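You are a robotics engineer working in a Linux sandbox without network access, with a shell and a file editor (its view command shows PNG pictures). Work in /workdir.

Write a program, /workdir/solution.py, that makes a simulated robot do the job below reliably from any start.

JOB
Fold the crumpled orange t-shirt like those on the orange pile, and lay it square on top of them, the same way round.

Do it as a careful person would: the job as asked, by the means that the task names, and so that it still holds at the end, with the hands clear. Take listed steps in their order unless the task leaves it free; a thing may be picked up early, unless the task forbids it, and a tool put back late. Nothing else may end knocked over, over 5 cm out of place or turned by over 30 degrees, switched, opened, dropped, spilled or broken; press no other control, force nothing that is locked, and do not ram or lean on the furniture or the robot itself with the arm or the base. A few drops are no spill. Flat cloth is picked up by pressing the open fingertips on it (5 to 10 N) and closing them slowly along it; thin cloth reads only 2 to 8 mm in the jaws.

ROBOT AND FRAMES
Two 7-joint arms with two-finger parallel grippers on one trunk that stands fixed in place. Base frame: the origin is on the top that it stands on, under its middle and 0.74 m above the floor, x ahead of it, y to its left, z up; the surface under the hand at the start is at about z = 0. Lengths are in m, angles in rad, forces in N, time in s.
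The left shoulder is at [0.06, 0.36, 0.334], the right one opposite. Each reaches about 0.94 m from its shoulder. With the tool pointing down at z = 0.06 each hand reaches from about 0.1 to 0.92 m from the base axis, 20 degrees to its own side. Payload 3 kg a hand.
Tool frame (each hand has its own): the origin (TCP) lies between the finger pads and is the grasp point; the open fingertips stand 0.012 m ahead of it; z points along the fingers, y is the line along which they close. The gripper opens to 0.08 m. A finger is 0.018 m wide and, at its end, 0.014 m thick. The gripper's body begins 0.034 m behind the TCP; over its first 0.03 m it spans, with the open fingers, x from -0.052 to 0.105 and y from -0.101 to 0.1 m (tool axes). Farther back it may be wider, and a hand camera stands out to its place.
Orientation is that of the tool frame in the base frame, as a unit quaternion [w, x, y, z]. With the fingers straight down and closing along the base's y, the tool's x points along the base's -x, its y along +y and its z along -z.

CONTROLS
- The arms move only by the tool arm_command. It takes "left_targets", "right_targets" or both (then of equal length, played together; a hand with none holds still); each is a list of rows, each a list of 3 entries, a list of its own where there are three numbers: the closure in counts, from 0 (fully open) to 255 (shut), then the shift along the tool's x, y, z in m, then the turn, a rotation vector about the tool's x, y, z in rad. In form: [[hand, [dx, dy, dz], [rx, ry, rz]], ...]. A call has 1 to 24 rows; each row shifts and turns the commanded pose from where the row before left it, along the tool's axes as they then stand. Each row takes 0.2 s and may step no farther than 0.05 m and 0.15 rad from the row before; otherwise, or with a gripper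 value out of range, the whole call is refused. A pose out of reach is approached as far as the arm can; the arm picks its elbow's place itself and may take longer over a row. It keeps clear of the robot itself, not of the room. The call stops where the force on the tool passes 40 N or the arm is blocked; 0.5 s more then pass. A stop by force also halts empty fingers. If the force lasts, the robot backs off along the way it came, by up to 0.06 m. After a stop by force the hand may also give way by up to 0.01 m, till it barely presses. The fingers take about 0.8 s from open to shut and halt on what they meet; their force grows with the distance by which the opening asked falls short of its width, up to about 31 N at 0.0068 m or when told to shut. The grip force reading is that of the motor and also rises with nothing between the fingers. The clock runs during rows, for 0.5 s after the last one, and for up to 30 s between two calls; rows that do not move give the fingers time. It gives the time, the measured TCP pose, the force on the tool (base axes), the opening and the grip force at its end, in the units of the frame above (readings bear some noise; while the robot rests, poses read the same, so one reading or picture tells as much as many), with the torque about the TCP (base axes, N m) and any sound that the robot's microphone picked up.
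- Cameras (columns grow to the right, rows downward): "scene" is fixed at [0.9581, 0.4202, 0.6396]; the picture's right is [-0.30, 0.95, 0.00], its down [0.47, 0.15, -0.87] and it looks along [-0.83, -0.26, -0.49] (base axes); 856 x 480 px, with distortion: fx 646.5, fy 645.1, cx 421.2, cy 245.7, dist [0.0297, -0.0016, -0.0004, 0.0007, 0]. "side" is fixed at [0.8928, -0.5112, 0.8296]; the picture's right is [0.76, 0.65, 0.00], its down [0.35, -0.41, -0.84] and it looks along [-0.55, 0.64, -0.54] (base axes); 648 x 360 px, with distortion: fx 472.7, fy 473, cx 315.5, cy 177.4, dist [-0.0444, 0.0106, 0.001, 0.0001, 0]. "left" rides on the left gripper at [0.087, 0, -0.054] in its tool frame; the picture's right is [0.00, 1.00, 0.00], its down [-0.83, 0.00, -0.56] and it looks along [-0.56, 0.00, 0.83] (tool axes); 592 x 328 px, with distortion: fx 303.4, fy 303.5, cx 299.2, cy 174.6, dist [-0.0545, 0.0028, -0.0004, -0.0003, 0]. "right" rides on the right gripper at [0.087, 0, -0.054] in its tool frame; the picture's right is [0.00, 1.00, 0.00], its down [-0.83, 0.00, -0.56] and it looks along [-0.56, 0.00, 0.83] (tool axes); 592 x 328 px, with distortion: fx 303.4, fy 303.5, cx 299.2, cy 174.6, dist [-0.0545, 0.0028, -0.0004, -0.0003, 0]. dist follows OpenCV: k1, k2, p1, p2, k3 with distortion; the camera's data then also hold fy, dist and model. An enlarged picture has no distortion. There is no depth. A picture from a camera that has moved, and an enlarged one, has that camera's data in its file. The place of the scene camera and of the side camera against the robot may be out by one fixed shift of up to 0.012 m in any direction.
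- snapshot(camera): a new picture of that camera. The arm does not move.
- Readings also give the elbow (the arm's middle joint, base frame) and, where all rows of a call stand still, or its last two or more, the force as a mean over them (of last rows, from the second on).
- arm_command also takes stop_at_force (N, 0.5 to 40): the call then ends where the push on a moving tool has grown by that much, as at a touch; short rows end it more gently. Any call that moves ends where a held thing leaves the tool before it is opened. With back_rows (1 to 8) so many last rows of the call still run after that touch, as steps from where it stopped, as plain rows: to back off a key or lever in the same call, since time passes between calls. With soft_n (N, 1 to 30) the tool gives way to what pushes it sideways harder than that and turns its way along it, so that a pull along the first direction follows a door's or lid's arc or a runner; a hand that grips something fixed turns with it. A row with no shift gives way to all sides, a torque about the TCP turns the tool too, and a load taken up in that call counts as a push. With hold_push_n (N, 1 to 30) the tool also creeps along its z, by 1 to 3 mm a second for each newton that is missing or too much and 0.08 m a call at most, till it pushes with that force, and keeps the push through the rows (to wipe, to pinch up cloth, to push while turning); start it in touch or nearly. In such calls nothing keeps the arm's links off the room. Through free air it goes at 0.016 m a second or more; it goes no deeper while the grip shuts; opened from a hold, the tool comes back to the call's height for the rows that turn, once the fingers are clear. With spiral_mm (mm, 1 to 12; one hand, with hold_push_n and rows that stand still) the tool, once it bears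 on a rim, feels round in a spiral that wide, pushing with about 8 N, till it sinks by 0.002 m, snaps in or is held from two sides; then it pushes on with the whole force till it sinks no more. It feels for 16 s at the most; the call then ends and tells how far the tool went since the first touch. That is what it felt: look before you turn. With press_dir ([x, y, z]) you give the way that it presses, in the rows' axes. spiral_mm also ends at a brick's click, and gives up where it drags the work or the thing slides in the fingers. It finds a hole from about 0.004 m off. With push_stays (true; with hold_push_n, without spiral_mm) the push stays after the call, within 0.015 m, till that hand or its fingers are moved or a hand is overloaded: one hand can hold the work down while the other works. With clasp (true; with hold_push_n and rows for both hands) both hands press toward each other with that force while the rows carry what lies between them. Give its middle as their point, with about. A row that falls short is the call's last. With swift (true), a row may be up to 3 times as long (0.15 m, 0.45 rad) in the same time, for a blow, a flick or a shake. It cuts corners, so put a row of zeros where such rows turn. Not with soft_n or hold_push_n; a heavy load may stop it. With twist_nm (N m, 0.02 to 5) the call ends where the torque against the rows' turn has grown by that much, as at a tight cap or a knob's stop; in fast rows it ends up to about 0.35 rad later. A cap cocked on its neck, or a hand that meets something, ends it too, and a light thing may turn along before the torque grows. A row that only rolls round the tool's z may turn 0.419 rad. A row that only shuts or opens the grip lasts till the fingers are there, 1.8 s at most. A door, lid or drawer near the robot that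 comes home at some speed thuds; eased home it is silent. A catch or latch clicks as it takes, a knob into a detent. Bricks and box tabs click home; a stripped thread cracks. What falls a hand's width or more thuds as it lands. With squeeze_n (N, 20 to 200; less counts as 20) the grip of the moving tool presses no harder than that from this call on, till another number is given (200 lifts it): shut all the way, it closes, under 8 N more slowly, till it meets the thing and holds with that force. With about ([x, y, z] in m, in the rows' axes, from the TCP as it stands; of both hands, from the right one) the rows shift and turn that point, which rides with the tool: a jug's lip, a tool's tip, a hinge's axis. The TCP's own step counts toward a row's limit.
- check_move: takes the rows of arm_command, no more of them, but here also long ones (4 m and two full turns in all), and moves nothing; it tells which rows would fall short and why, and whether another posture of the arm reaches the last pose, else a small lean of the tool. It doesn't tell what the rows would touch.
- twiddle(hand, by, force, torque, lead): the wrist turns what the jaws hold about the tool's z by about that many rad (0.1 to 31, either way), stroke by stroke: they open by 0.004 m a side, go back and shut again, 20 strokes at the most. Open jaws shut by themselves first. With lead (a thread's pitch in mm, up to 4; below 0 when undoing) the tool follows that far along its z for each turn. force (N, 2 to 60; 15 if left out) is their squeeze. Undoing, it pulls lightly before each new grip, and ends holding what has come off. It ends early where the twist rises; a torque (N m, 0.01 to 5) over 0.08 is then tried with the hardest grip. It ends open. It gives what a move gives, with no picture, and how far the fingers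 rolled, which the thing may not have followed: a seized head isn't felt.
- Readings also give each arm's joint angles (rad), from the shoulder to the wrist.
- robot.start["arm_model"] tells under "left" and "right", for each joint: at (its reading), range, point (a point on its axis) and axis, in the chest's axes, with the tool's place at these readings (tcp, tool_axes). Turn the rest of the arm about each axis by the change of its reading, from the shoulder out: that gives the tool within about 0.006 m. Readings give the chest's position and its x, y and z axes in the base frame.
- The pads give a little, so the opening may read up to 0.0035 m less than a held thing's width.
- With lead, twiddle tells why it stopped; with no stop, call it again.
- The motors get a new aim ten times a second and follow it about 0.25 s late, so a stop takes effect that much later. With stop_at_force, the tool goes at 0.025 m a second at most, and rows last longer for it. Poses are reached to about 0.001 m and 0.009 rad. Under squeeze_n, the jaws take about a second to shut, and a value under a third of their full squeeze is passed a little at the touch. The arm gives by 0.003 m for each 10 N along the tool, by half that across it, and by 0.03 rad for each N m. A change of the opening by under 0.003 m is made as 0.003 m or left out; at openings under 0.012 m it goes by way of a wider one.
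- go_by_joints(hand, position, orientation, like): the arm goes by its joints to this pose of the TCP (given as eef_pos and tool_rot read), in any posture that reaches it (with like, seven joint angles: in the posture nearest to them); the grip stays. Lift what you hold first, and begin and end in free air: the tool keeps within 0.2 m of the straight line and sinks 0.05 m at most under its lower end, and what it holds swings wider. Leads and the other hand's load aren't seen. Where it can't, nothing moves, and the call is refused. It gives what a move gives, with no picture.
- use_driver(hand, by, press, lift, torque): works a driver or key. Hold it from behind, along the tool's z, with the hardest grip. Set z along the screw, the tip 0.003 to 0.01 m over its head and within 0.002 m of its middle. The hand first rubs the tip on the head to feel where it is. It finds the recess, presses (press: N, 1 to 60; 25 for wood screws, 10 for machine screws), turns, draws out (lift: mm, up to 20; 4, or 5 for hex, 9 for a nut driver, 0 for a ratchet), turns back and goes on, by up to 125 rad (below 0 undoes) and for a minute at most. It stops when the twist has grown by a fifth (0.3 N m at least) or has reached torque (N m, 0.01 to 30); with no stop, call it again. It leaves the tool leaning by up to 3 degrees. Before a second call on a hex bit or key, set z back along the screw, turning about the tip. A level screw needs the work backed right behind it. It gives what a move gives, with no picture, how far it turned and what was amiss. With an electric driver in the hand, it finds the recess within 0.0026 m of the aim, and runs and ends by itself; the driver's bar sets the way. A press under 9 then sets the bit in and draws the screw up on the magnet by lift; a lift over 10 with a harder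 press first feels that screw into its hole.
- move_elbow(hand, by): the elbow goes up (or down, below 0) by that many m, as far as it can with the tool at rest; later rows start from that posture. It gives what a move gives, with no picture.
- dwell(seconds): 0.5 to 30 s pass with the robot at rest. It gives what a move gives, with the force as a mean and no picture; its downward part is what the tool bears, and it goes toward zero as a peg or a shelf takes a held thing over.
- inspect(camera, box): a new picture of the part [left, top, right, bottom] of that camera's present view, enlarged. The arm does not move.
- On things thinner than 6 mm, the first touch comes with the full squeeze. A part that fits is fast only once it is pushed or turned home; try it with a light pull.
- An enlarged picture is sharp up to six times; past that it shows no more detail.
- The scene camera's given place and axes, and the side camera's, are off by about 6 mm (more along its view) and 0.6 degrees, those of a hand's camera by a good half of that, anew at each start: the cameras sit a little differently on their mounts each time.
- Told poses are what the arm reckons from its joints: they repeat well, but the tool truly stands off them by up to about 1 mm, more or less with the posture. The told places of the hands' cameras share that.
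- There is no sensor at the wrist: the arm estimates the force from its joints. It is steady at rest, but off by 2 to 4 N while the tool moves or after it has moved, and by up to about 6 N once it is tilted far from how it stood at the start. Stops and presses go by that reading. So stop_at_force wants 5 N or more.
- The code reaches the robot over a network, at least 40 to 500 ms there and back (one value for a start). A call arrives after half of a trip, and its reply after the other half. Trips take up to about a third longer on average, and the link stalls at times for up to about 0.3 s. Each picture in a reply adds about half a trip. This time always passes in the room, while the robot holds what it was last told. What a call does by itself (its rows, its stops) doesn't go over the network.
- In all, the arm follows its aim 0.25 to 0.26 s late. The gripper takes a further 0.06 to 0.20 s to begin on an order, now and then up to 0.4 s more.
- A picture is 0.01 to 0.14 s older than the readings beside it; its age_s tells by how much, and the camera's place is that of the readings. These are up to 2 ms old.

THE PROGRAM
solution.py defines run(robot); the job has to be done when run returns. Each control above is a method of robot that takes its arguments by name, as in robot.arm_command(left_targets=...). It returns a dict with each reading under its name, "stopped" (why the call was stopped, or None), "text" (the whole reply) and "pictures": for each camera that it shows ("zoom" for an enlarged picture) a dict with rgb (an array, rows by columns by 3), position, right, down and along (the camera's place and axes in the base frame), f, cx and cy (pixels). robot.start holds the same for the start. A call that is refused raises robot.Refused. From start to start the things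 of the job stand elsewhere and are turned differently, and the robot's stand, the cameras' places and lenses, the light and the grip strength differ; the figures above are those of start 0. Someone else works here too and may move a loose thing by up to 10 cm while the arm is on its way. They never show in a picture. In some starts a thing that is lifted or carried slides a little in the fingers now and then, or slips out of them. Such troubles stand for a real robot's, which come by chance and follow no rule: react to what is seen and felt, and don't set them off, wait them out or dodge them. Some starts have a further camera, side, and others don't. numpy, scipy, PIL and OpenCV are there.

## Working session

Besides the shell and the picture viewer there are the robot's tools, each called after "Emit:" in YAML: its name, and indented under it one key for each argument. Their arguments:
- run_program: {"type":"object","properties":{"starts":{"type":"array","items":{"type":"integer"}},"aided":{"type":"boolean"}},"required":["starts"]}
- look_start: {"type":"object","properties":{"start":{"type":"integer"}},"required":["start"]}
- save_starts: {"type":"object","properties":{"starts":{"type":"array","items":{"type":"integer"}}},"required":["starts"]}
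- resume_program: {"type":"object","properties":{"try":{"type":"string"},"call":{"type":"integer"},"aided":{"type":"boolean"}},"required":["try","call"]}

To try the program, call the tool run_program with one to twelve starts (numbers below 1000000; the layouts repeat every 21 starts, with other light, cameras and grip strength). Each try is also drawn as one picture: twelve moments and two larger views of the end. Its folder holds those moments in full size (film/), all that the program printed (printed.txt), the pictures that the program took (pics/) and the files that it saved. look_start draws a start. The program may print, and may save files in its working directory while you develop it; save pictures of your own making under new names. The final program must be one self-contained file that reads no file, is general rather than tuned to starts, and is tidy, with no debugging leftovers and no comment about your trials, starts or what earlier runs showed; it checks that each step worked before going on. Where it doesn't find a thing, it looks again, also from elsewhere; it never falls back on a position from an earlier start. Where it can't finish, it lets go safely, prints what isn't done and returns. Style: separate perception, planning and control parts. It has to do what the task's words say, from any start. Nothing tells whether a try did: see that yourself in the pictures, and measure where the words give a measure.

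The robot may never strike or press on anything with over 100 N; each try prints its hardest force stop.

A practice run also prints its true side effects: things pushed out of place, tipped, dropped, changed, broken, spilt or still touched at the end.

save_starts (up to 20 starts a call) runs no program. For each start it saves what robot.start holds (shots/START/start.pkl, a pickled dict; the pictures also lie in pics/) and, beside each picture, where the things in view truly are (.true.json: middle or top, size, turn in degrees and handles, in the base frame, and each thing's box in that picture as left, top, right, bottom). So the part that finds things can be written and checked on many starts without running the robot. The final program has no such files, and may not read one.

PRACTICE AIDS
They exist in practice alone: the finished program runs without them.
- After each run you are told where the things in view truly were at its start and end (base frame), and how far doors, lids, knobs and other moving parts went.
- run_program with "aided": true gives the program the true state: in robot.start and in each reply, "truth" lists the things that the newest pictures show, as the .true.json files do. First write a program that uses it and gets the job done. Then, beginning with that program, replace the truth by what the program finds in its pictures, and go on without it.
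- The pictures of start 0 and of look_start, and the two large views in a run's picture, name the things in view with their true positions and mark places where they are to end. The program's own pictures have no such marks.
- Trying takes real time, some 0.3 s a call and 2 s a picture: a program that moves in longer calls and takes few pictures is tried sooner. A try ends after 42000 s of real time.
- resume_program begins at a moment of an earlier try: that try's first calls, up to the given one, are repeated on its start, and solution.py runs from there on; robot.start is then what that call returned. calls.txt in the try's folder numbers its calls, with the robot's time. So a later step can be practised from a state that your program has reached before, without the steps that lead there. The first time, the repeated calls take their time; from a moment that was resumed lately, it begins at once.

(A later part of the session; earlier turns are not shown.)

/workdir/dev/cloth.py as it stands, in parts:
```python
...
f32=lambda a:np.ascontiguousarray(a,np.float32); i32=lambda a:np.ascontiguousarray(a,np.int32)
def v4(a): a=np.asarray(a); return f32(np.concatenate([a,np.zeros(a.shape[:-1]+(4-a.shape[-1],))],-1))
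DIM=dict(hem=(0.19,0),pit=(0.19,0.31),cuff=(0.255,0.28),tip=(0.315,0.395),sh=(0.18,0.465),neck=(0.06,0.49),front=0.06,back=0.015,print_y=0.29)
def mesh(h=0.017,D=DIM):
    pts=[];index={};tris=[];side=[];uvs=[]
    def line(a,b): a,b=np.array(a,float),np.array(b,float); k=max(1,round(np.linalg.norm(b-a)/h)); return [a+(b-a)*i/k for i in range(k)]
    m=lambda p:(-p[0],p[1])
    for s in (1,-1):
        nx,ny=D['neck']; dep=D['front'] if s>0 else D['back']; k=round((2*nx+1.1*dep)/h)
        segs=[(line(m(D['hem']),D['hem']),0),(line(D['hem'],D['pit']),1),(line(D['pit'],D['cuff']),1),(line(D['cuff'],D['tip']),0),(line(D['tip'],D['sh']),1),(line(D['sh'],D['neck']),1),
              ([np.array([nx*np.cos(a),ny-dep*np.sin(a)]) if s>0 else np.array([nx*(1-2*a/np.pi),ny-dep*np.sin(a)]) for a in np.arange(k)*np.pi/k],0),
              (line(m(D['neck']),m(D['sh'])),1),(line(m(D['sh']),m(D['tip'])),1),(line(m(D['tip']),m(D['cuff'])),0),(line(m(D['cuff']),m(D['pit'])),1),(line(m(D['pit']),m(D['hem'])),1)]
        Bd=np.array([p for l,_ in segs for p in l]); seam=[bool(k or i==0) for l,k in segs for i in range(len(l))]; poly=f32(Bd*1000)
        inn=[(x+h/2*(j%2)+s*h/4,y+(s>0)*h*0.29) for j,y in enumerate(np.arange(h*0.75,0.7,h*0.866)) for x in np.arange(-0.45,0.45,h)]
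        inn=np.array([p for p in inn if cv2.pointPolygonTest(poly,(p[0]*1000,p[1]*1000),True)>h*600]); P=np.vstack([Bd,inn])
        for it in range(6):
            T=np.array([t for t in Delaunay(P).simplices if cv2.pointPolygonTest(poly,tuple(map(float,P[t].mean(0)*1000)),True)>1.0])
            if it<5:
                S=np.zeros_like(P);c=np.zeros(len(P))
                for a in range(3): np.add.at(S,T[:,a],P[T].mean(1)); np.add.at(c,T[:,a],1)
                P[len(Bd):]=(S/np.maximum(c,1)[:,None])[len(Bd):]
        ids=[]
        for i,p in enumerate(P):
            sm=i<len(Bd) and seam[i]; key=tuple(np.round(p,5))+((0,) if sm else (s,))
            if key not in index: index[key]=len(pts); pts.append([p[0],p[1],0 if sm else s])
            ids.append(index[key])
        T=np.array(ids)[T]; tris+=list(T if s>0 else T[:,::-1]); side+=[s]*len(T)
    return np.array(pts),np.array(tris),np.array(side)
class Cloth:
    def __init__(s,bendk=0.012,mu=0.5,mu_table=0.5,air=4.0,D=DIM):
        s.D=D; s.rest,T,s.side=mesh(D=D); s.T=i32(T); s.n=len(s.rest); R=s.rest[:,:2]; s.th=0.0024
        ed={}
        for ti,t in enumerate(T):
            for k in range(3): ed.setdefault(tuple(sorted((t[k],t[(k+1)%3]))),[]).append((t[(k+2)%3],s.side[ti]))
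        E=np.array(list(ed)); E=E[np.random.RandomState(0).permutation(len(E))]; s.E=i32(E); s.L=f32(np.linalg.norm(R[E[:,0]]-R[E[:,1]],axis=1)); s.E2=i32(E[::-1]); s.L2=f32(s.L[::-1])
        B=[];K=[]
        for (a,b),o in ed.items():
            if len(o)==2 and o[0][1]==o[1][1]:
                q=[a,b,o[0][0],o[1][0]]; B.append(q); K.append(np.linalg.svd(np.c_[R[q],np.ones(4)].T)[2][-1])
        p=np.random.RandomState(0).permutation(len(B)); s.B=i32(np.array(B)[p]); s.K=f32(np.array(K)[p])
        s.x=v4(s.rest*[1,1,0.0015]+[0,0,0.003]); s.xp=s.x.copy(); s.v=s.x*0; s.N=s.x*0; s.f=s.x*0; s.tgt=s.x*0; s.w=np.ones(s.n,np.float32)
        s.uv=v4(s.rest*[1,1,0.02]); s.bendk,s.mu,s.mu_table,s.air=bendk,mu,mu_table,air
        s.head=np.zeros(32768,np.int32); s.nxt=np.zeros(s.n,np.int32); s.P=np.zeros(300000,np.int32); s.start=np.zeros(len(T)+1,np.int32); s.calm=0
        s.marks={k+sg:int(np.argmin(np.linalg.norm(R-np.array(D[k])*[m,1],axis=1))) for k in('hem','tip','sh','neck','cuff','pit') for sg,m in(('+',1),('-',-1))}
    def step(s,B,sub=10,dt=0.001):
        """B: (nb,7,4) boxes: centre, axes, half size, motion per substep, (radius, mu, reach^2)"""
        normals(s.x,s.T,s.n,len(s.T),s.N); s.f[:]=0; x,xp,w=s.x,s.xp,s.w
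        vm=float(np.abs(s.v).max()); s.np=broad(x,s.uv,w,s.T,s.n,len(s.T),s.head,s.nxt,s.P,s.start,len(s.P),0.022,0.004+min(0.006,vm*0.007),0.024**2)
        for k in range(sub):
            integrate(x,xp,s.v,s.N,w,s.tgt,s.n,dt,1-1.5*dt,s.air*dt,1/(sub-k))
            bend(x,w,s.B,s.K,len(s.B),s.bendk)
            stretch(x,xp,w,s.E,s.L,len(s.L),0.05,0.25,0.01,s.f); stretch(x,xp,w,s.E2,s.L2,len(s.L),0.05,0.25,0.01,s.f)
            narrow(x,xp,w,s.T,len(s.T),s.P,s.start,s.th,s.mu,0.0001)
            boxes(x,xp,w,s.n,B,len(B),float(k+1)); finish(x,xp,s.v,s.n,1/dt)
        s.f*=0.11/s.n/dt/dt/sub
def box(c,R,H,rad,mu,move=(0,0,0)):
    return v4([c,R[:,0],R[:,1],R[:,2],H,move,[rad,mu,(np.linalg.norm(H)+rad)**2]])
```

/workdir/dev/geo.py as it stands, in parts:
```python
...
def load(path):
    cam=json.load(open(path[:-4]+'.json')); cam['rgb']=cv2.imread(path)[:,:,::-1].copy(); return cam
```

```bash
cd /workdir
python3 - <<'E'
s=open('/workdir/dev/cloth.py').read()
s=s.replace("DIM=dict(hem=(0.19,0),pit=(0.19,0.31),cuff=(0.255,0.28),tip=(0.315,0.395),sh=(0.18,0.465),neck=(0.06,0.49),front=0.06,back=0.015,print_y=0.29)","DIM=dict(hem=(0.175,0),pit=(0.175,0.275),cuff=(0.214,0.262),tip=(0.268,0.353),sh=(0.16,0.428),neck=(0.056,0.475),front=0.033,back=0.02,print_y=0.297)")
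s=s.replace("def mesh(h=0.017,D=DIM):","def mesh(h=0.017,D=DIM,layers=2):").replace("    for s in (1,-1):\n        nx,ny","    for s in (1,-1)[:layers]:\n        nx,ny")
s=s.replace("def __init__(s,bendk=0.012,mu=0.5,mu_table=0.5,air=4.0,D=DIM):\n        s.D=D; s.rest,T,s.side=mesh(D=D); s.T=i32(T); s.n=len(s.rest); R=s.rest[:,:2]; s.th=0.0024",
"def __init__(s,bendk=0.012,mu=0.5,mu_table=0.5,air=4.0,D=DIM,layers=1,h=0.014):\n        s.D=D; s.layers=layers; s.h=h; s.rest,T,s.side=mesh(h,D,layers); s.T=i32(T); s.n=len(s.rest); R=s.rest[:,:2]; s.th=0.0024 if layers==2 else 0.0042\n        if layers==1: s.rest[:,2]=0")
s=s.replace("0.004+min(0.006,vm*0.007),0.024**2)","s.th+0.0016+min(0.006,vm*0.007),(s.h*1.25)**2)")
open('/workdir/dev/cloth.py','w').write(s)
E
cat > dev/t.py <<'E'
import sys,time; sys.path.insert(0,'dev')
from cloth import *
B=f32([box([0,0,-0.02],np.eye(3),[2,2,0.02],0.002,0.6)])
for layers,h,k in[(1,.014,.003),(1,.014,.008),(1,.014,.02),(1,.014,.05),(2,.017,.004),(2,.017,.012)]:
    c=Cloth(bendk=k,layers=layers,h=h); t=time.time(); R=c.rest; out=[]
    for v0 in (0.2,0.07,0.05,0.035):
        c.v[:]=0; r=0.006+R[:,2]*0.0015*-1; s=v0+0.01-R[:,1]; a=np.clip(s/0.006,0,np.pi); c.x[:,0]=R[:,0]; c.x[:,1]=np.where(s>0,v0+0.01-r*np.sin(a)+np.maximum(0,s-0.006*np.pi),R[:,1]); c.x[:,2]=0.003+0.006-r*np.cos(a)
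        for i in range(120): c.step(B)
        out.append('%.3f/%s'%(c.x[:,2].max(),'F' if c.x[R[:,1]<0.001,1].mean()>v0+0.01 else 'open'))
    c.x[:,:3]=R*[1,1,.0015]+[0,0,.003]; c.v[:]=0; k0=np.flatnonzero(np.linalg.norm(R[:,:2]-[.16,.015],axis=1)<.013); c.w[k0]=0; p0=c.x[k0].copy()
    for i in range(450): c.tgt[k0]=p0+np.array([0,0,min(.68,i*.003),0]); c.step(B)
    M=c.marks; print(layers,h,k,c.n,out,'low %.3f'%c.x[:,2].min(),'H-',(c.x[M['hem-'],:3]-[.16,.015,.68]).round(2),'extent',np.ptp(c.x[:,:2],axis=0).round(2),'%.1fs'%(time.time()-t))
E
python3 dev/t.py
```

```text
1 0.014 0.003 1077 ['0.016/F', '0.013/F', '0.014/F', '0.013/F'] low 0.127 H- [ 0.07  0.02 -0.32] extent [0.13 0.14] 2.3s
1 0.014 0.008 1077 ['0.016/F', '0.014/F', '0.014/F', '0.013/F'] low 0.128 H- [ 0.08  0.02 -0.32] extent [0.16 0.16] 2.2s
1 0.014 0.02 1077 ['0.017/F', '0.015/F', '0.015/F', '0.016/F'] low 0.130 H- [-0.05 -0.05 -0.32] extent [0.16 0.19] 2.3s
1 0.014 0.05 1077 ['0.024/F', '0.025/F', '0.002/open', '0.002/open'] low 0.133 H- [ 0.07 -0.01 -0.32] extent [0.21 0.2 ] 3.0s
2 0.017 0.004 1393 ['0.021/F', '0.017/F', '0.022/F', '0.021/F'] low 0.137 H- [ 0.11  0.05 -0.29] extent [0.19 0.17] 4.6s
2 0.017 0.012 1393 ['0.022/F', '0.021/F', '0.023/F', '0.006/open'] low 0.144 H- [ 0.06  0.   -0.31] extent [0.18 0.24] 5.1s
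```

```bash
cd /workdir; python3 - <<'E'
import cv2,numpy as np,glob,json
fs=['shots/0/pics/000_side.png','runs/005_start9/film/09_104s.png','runs/005_start14/film/06_62s.png']
fs=[glob.glob('shots/0/pics/*side.png')[0],glob.glob('shots/11/pics/*scene.png')[0],glob.glob('shots/9/pics/*scene.png')[0],glob.glob('runs/004_start11/pics/*left.png')[-1],'runs/005_start16/pics/034_left.png','runs/005_start2/pics/033_left.png']
ims=[cv2.resize(cv2.imread(f),(666,372),interpolation=cv2.INTER_CUBIC) for f in fs]
cv2.imwrite('pics/o.png',np.vstack([np.hstack(ims[:3]),np.hstack(ims[3:])]))
names={}
for g in glob.glob('shots/*/pics/*.true.json'):
    for t in json.load(open(g))['things']:
        if 'shirt' not in t['name']: names.setdefault(t['name'],[]).append((g.split('/')[1],t.get('centre'),t.get('size')))
for k,v in names.items(): print(k,v[:3])
E
grep -B1 -A22 "something outside" runs/006_start0/log.txt | grep -E "=====|left_eef|left_elbow|left_joint" | head -12 | cut -c1-200
```

```text
===== 40 a 10 rows dt 3.9 {'left': ([0.541, -0.125, 0.151], [0.541, -0.125, 0.152]), 'right': ([0.549, -0.246, 0.151], [0.547, -0.246, 0.149])} 
===== 41 b 6 rows dt 3.6 {'right': ([0.27, -0.286, 0.03], [0.269, -0.283, 0.031])} 
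===== 42 a 10 rows dt 3.8 {'left': ([0.612, 0.11, 0.158], [0.611, 0.11, 0.158]), 'right': ([0.479, -0.049, 0.158], [0.478, -0.051, 0.159])} 
===== 43 c 11 rows dt 3.4 {'left': ([0.43, 0.625, 0.14], [0.43, 0.625, 0.142]), 'right': ([0.43, 0.435, 0.14], [0.429, 0.434, 0.135])} 
===== 44 a 10 rows dt 5.7 {'left': ([0.288, -0.108, 0.157], [0.324, 0.046, 0.229]), 'right': ([0.252, -0.321, 0.157], [0.286, -0.399, 0.232])} 
===== 45 b 5 rows dt 3.9 {'right': ([0.349, -0.329, 0.03], [0.348, -0.33, 0.03])} 
===== 46 a 9 rows dt 2.6 {'left': ([0.48, -0.004, 0.143], [0.503, 0.118, 0.215]), 'right': ([0.332, -0.184, 0.143], [0.331, -0.273, 0.224])} 
===== 47 c 10 rows dt 4.7 {'left': ([0.43, 0.425, 0.14], [0.429, 0.425, 0.14]), 'right': ([0.43, 0.235, 0.14], [0.433, 0.235, 0.141])} 
===== 53 b 8 rows dt 3.9 {'right': ([0.24, -0.176, 0.03], [0.239, -0.178, 0.03])} 
```

View /workdir/pics/o.png

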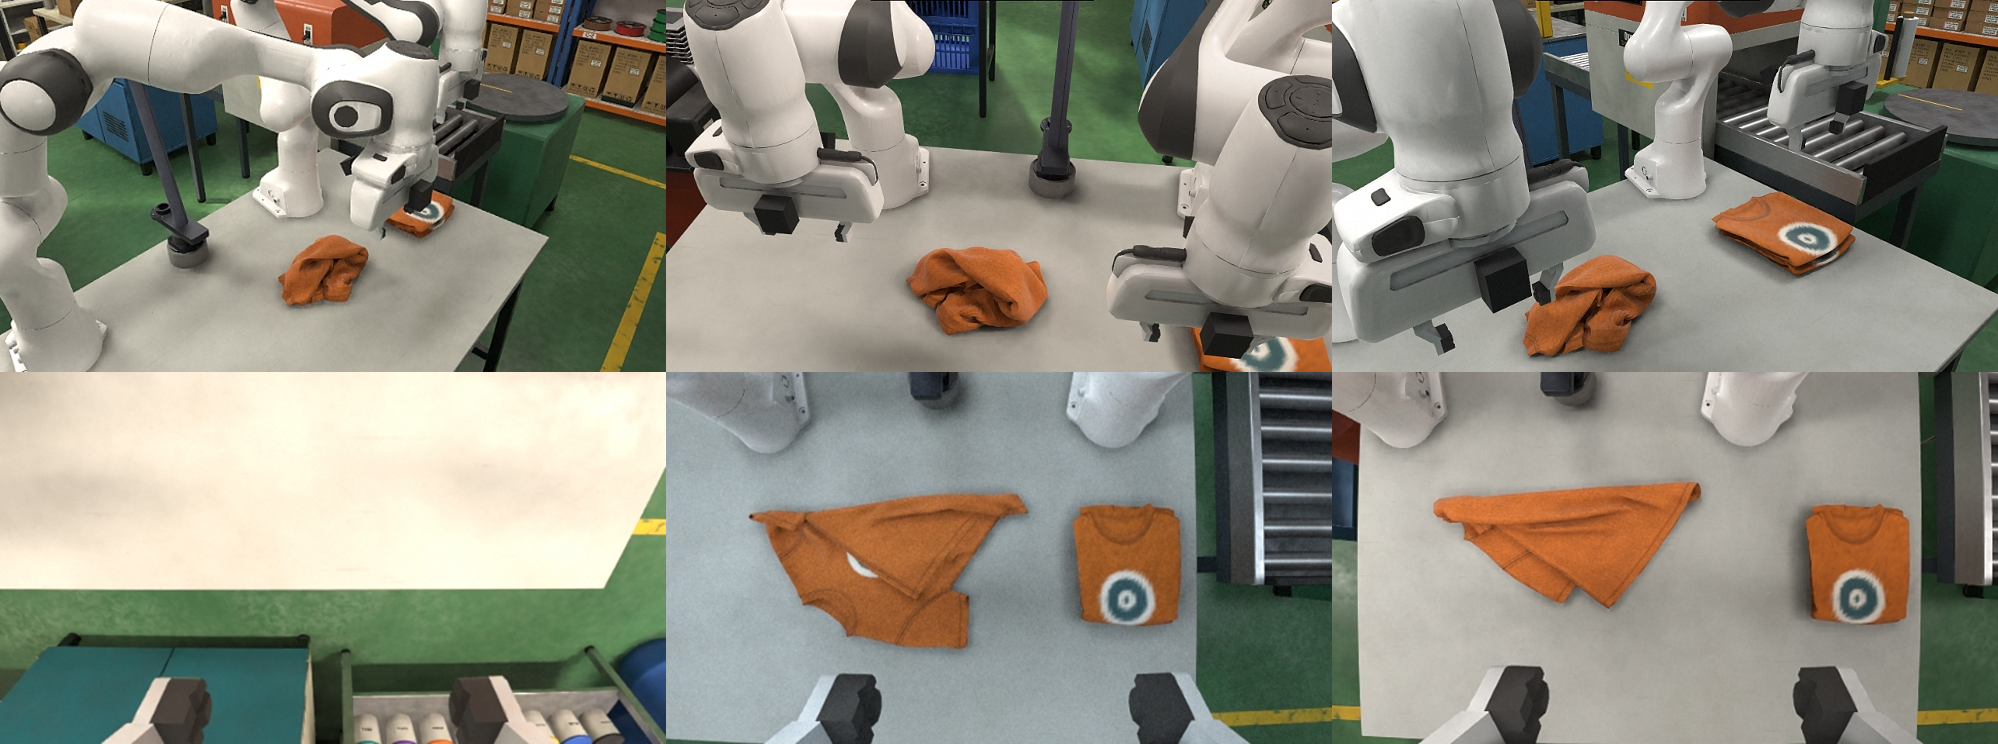

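```bash
cd /workdir; ls; ls dev runs
```

```text
dev
local
pics
runs
shots
solution.py
start0
dev:
cloth.py
e1.py
e2.py
e3.py
e4.py
geo.py
heaps
jit.py
kin.py
lib0.py
mock.py
runlocal.py
sheet.py
t.py

runs:
003_start0
004_start1
004_start10
004_start11
004_start2
004_start20
004_start3
004_start4
004_start5
004_start6
004_start7
004_start8
004_start9
005_start0
005_start14
005_start16
005_start18
005_start2
005_start9
006_start0
006_start1
006_start2
006_start20
006_start7
006_start8
```

```bash
cd /workdir; wc -l dev/*.py; cat dev/lib0.py; cat dev/e3.py
```

```text
  175 dev/cloth.py
   16 dev/e1.py
   25 dev/e2.py
   90 dev/e3.py
   53 dev/e4.py
   28 dev/geo.py
  169 dev/jit.py
   58 dev/kin.py
   55 dev/lib0.py
  196 dev/mock.py
   19 dev/runlocal.py
    8 dev/sheet.py
   12 dev/t.py
  904 total
import numpy as np, cv2, time, pickle
from scipy.spatial.transform import Rotation as Rot, Slerp
SIDES=('left','right')
DOWN=np.diag([-1.,1.,-1.])
def tool(yaw=0.,pitch=0.,roll=0.):
    """fingers down; pitch>0 tips the fingers back towards the robot; roll>0 tips them to +y; degrees"""
    return (Rot.from_euler('z',yaw,degrees=True)*Rot.from_euler('x',roll,degrees=True)*Rot.from_euler('y',pitch,degrees=True)).as_matrix()@DOWN
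class Arms:
    def __init__(s,robot):
        s.robot=robot; s.state=robot.start
        s.grip={k:(0 if s.state[k+'_width']>0.04 else 255) for k in SIDES}
    def pos(s,k): return np.array(s.state[k+'_eef_pos'])
    def rot(s,k):
        q=s.state[k+'_tool_rot']; return Rot.from_quat([q[1],q[2],q[3],q[0]]).as_matrix()
    def play(s,paths,**kw):
        n=len(next(iter(paths.values())))
        for i in range(0,n,24):
            args={}
            for k,path in paths.items():
                p,R=s.pos(k),s.rot(k); rows=[]
                lim=2.98 if kw.get('swift') else 0.995
                for q,Q,g in path[i:i+24]:
                    d=R.T@(np.asarray(q)-p); w=Rot.from_matrix(R.T@Q).as_rotvec()
                    d*=min(1,0.05*lim/max(np.linalg.norm(d),1e-9)); w*=min(1,0.15*lim/max(np.linalg.norm(w),1e-9))
                    rows.append([int(g),[float(v) for v in d],[float(v) for v in w]])
                    p=p+R@d; R=R@Rot.from_rotvec(w).as_matrix(); s.grip[k]=g
                args[k+'_targets']=rows
            s.state=s.robot.arm_command(**args,**kw)
            if s.state['stopped']:
                print('stopped:',s.state['stopped']); break
        return s.state
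    def plan(s,legs,step=0.045,turn=0.14):
        """legs: list of dict side->(pos,R,grip) (None keeps); 'n': least rows; 'step'"""
        sides=[k for k in SIDES if any(k in l for l in legs)]
        cur={k:(s.pos(k),s.rot(k),s.grip[k]) for k in sides}; paths={k:[] for k in sides}
        for l in legs:
            goal={}; n=l.get('n',1)
            for k in sides:
                t=tuple(l.get(k,()))+(None,)*3
                goal[k]=tuple(c if v is None else v for c,v in zip(cur[k],t))
                n=max(n,int(np.ceil(np.linalg.norm(goal[k][0]-cur[k][0])/l.get('step',step))),int(np.ceil(Rot.from_matrix(cur[k][1].T@goal[k][1]).magnitude()/turn)))
            for k in sides:
                p,R,g=cur[k]; q,Q,h=goal[k]; w=Rot.from_matrix(R.T@Q).as_rotvec(); q=np.asarray(q,float)
                for i in range(1,n+1):
                    f=i/n; paths[k].append((p+(q-p)*f,R@Rot.from_rotvec(w*f).as_matrix(),int(round(g+(h-g)*f))))
                cur[k]=(q,Q,h)
        return paths
    def go(s,*legs,step=0.045,**kw):
        return s.play(s.plan(legs,step,0.42 if kw.get('swift') else 0.14),**kw)
    def show(s,tag=''):
        st=s.state
        print(tag,'t=%.1f'%st['clock'],*[f"{k[0]}: p={st[k+'_eef_pos']} F={st[k+'_wrist_force']} w={st[k+'_width']} gf={st[k+'_gripper_force']}" for k in SIDES],list(st.get('pictures',{})))
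        for t in st.get('truth',[]) if isinstance(st.get('truth',[]),list) else st['truth'].get('things',[]):
            if t['name']=='orange t-shirt': print('    ',{k:v for k,v in t.items() if k not in('name','box')})
def V(*a): return np.array(a,float)
import json
LOG=open('log.txt','w',buffering=1)
def project(cam,P):
    P=np.asarray(P,float)-cam['position']; z=P@cam['along']; ok=z>1e-3; z=np.where(ok,z,1e-3); x=P@cam['right']/z; y=P@cam['down']/z; r2=x*x+y*y
    s=1+cam['dist'][0]*r2+cam['dist'][1]*r2*r2 if 'dist' in cam else 1
    ok&=r2<2.0
    return np.stack([np.where(ok,cam['f']*x*s+cam['cx'],-1e3),np.where(ok,cam['f']*y*s+cam['cy'],-1e3)],-1).astype(np.float32)
def orange(rgb):
    r,g,b=np.moveaxis(cv2.GaussianBlur(rgb,(0,0),0.7).astype(np.float32)+2,-1,0)
    return ((r>1.45*g)&(r>1.9*b)&(g>0.95*b)&(r>35)).astype(np.uint8)
def on_plane(cam,P):
    uv=project(cam,P); return cv2.remap(orange(cam['rgb']),uv[...,0],uv[...,1],cv2.INTER_NEAREST)
XS,YS=np.meshgrid(np.arange(0.08,0.8,0.002),np.arange(-0.7,0.75,0.002),indexing='ij')
def top(cam,z=0.005): return on_plane(cam,np.stack([XS,YS,XS*0+z],-1))
def blob_at(m,x,y):
    n,lab,st,ce=cv2.connectedComponentsWithStats(m); best=None
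    for i in range(1,n):
        if st[i,4]<600: continue
        P=np.c_[XS[lab==i],YS[lab==i]]; d=np.linalg.norm(P-[x,y],axis=1).min()
        if best is None or d<best[0]: best=(d,P)
    return best[1]
SG={'left':1,'right':-1}; OTHER={'left':'right','right':'left'}
def run(robot):
    try: job(robot)
    except SystemExit: print('out of time')
def job(robot):
    A=Arms(robot); t0=time.time()
    def truth():
        T=A.state.get('truth',[]); T=T if isinstance(T,list) else T['things']
        for t in T:
            if t['name']=='orange t-shirt': return t
    def S(tag):
        if time.time()-t0>5000: raise SystemExit
        st=A.state; print(tag,'t=%.1f real=%.0f'%(st['clock'],time.time()-t0),*[f"{k[0]}: p={st[k+'_eef_pos']} F={st[k+'_wrist_force']} w={st[k+'_width']}" for k in SIDES],st['stopped'],'\n     ',{k:v for k,v in (truth() or {}).items() if k in('own_corners','neck','lies_open','top_z')},file=LOG)
    def snap(c):
        r=robot.snapshot(camera=c); A.state={**A.state,**r}; return r['pictures'][c]
    def pinch(spots,others={},slow=False):
        A.go({**{k:(V(p[0],p[1],0.09),R,0) for k,(p,R) in spots.items()},**others,'step':0.11},{**{k:(V(p[0],p[1],0.021),) for k,(p,R) in spots.items()},'step':0.04},swift=True)
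        A.go({**{k:() for k in spots},'n':4},{k:(None,None,255) for k in spots},hold_push_n=7); S('pinched')
        if A.state['stopped']: A.go({k:(None,None,255) for k in spots}); S('again')
    variant=VARIANT(robot); print('variant',variant,file=LOG)
    A.go(dict(left=(V(0.42,0.40,0.52),tool(0,34)),right=(V(0.42,-0.10,0.52),tool(0,34))),swift=True,step=0.1)
    pile=blob_at(top(snap('left'),0.04),0.35,0.62).mean(0); m=top(snap('right'),0.02); m[YS>pile[1]-0.14]=0; P=blob_at(m,0.35,0); c=P.mean(0)
    yc=min(0.0,pile[1]-0.45); xc=0.42; print('pile',pile,'heap',c,file=LOG)
    def watch(k): return (V(xc,yc+SG[k]*0.32,0.42),tool(-90*SG[k],-15),0)
    if variant in(0,1):
        ax=np.linalg.eigh(np.cov(P.T))[1][:,1]; ax*=-np.sign(ax[1]); s=P@ax; tip=P[s>s.max()-0.03].mean(0)-ax*0.012
        pinch({'right':(tip,tool(np.degrees(np.arctan2(-ax[1],-ax[0]))))},{'left':(V(xc,0.42,0.5),tool(-90,-15))})
    else:
        A.go(dict(right=(V(c[0],c[1],0.12),tool(60)),left=(V(xc,0.42,0.5),tool(-90,-15))),dict(right=(V(c[0],c[1],0.045),),step=0.05),dict(right=(None,None,255)),swift=True,step=0.11); S('grabbed')
    hold='right'
    for rnd in range(2):
        free=OTHER[hold]; p=A.pos(hold); R=tool(-90*SG[hold]); y0=yc+SG[hold]*0.03
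        legs=[{hold:(V(p[0],(p[1]+y0)/2,0.36),R),free:(None,None,0),'step':0.08},{hold:(V(0.38,y0,0.68),),free:watch(free),'step':0.09}]
        if variant%2: legs+=[{hold:(V(0.38,y0,z),),'step':0.14} for z in(0.56,0.68,0.56,0.68)]
        A.go(*legs,{hold:(),'n':2},swift=True); S('hung')
        if A.state[hold+'_width']<0.0005: print('lost'); return
        cam=snap(free); Xg,Zg=np.meshgrid(np.arange(0.2,0.56,0.003),np.arange(0.0,0.6,0.003)); m=on_plane(cam,np.stack([Xg,Xg*0+y0,Zg],-1)); low=Zg[m>0].min() if m.any() else 0.4
        print('low',low,file=LOG)
        if rnd: snap('side')
        A.go({hold:(V(xc,y0,0.68-low),),'step':0.08},{hold:(V(xc,y0+SG[hold]*0.27,max(0.16,0.68-low-0.2)),),'step':0.055},swift=True); S('trailed')
        m=top(snap(free)); m[(YS>pile[1]-0.13)]=0; P=blob_at(m,xc,y0+SG[hold]*0.1); s=P[:,1]*SG[free]; tip=P[s>s.max()-0.008].mean(0); inner=P[np.linalg.norm(P-tip,axis=1)<0.06].mean(0); ax=(inner-tip)/np.linalg.norm(inner-tip)
        print('tip',tip,ax,file=LOG); span=0.68-low
        pinch({free:(tip+ax*0.022,tool(np.degrees(np.arctan2(ax[1],ax[0]))))})
        hold=free
    def stretch(d,x=0.5,z=0.56):
        A.go({k:(A.pos(k)*[1,1,0]+[0,0,0.33],) for k in SIDES},{k:(V(x,yc+SG[k]*(d/2-0.05),z),tool(-90*SG[k])) for k in SIDES},step=0.08,swift=True); S('raised')
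        A.go({k:(V(x,yc+SG[k]*(d/2+0.06),z),) for k in SIDES},stop_at_force=5); S('stretched')
        d=A.pos('left')[1]-A.pos('right')[1]-0.015
        A.go(*[{k:(V(x+dx,yc+SG[k]*d/2,z+dz),) for k in SIDES} for dx,dz in((0,0),(0,-.11),(0,0),(0,-.11),(0,0))],{'left':(),'n':2},step=0.14,swift=True); S('shaken'); snap('side'); snap('scene')
        return d
    def lay(d,x1,length):
        R={k:tool(0,30)@DOWN@tool(-90*SG[k]) for k in SIDES}
        A.go({k:(V(0.68,yc+SG[k]*d/2,length-0.07),) for k in SIDES},{**{k:(V(x1+0.07,yc+SG[k]*d/2,0.08),R[k]) for k in SIDES},'step':0.06},{**{k:(V(x1,yc+SG[k]*d/2,0.04),) for k in SIDES},'step':0.04},{k:(None,None,0) for k in SIDES},step=0.08,swift=True); S('laid')
        A.go({k:(A.pos(k)+[0,0,0.12],) for k in SIDES},dict(left=(V(0.42,yc+0.2,0.60),tool(0,34)),right=(V(0.42,yc-0.2,0.60),tool(0,34))),step=0.11,swift=True); snap('left'); snap('right'); S('looked')
    d=stretch(span-0.04); lay(d,0.27,0.42)
    C=np.array(truth()['own_corners'])
    if 0.22<np.linalg.norm(C[2]-C[3]) and abs(C[2,1]-C[3,1])<0.5:
        def aim(i):
            ax=np.mean(C[:,:2],0)-C[i,:2]; ax/=np.linalg.norm(ax); return C[i,:2]+ax*0.025,ax
        l,r=(2,3) if C[2,1]>C[3,1] else (3,2); spots={}
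        for k,i in zip(SIDES,(l,r)):
            p,ax=aim(i); yaw=np.degrees(np.arctan2(ax[1],ax[0])); mid=-45*SG[k]; spots[k]=(p,tool((yaw-mid+90)%180-90+mid))
        pinch(spots); d=stretch(0.56); lay(d,0.27,0.42); C=np.array(truth()['own_corners'])
    l,r=(0,1) if C[0,1]>C[1,1] else (1,0)
    if np.linalg.norm(C[0]-C[1])<0.2: print('hem too close'); return
    pinch({k:(C[i,:2]+[-0.018,-SG[k]*0.018],tool(-45*SG[k]+90*SG[k]*(variant%2))) for k,i in zip(SIDES,(l,r))})
    d=stretch(0.33); lay(d,0.2,0.49)
    for k in SIDES: robot.inspect(camera=k,box=[150,20,450,300])
def VARIANT(robot): return int(round(robot.start['right_eef_pos'][0]*1e4))%4
```

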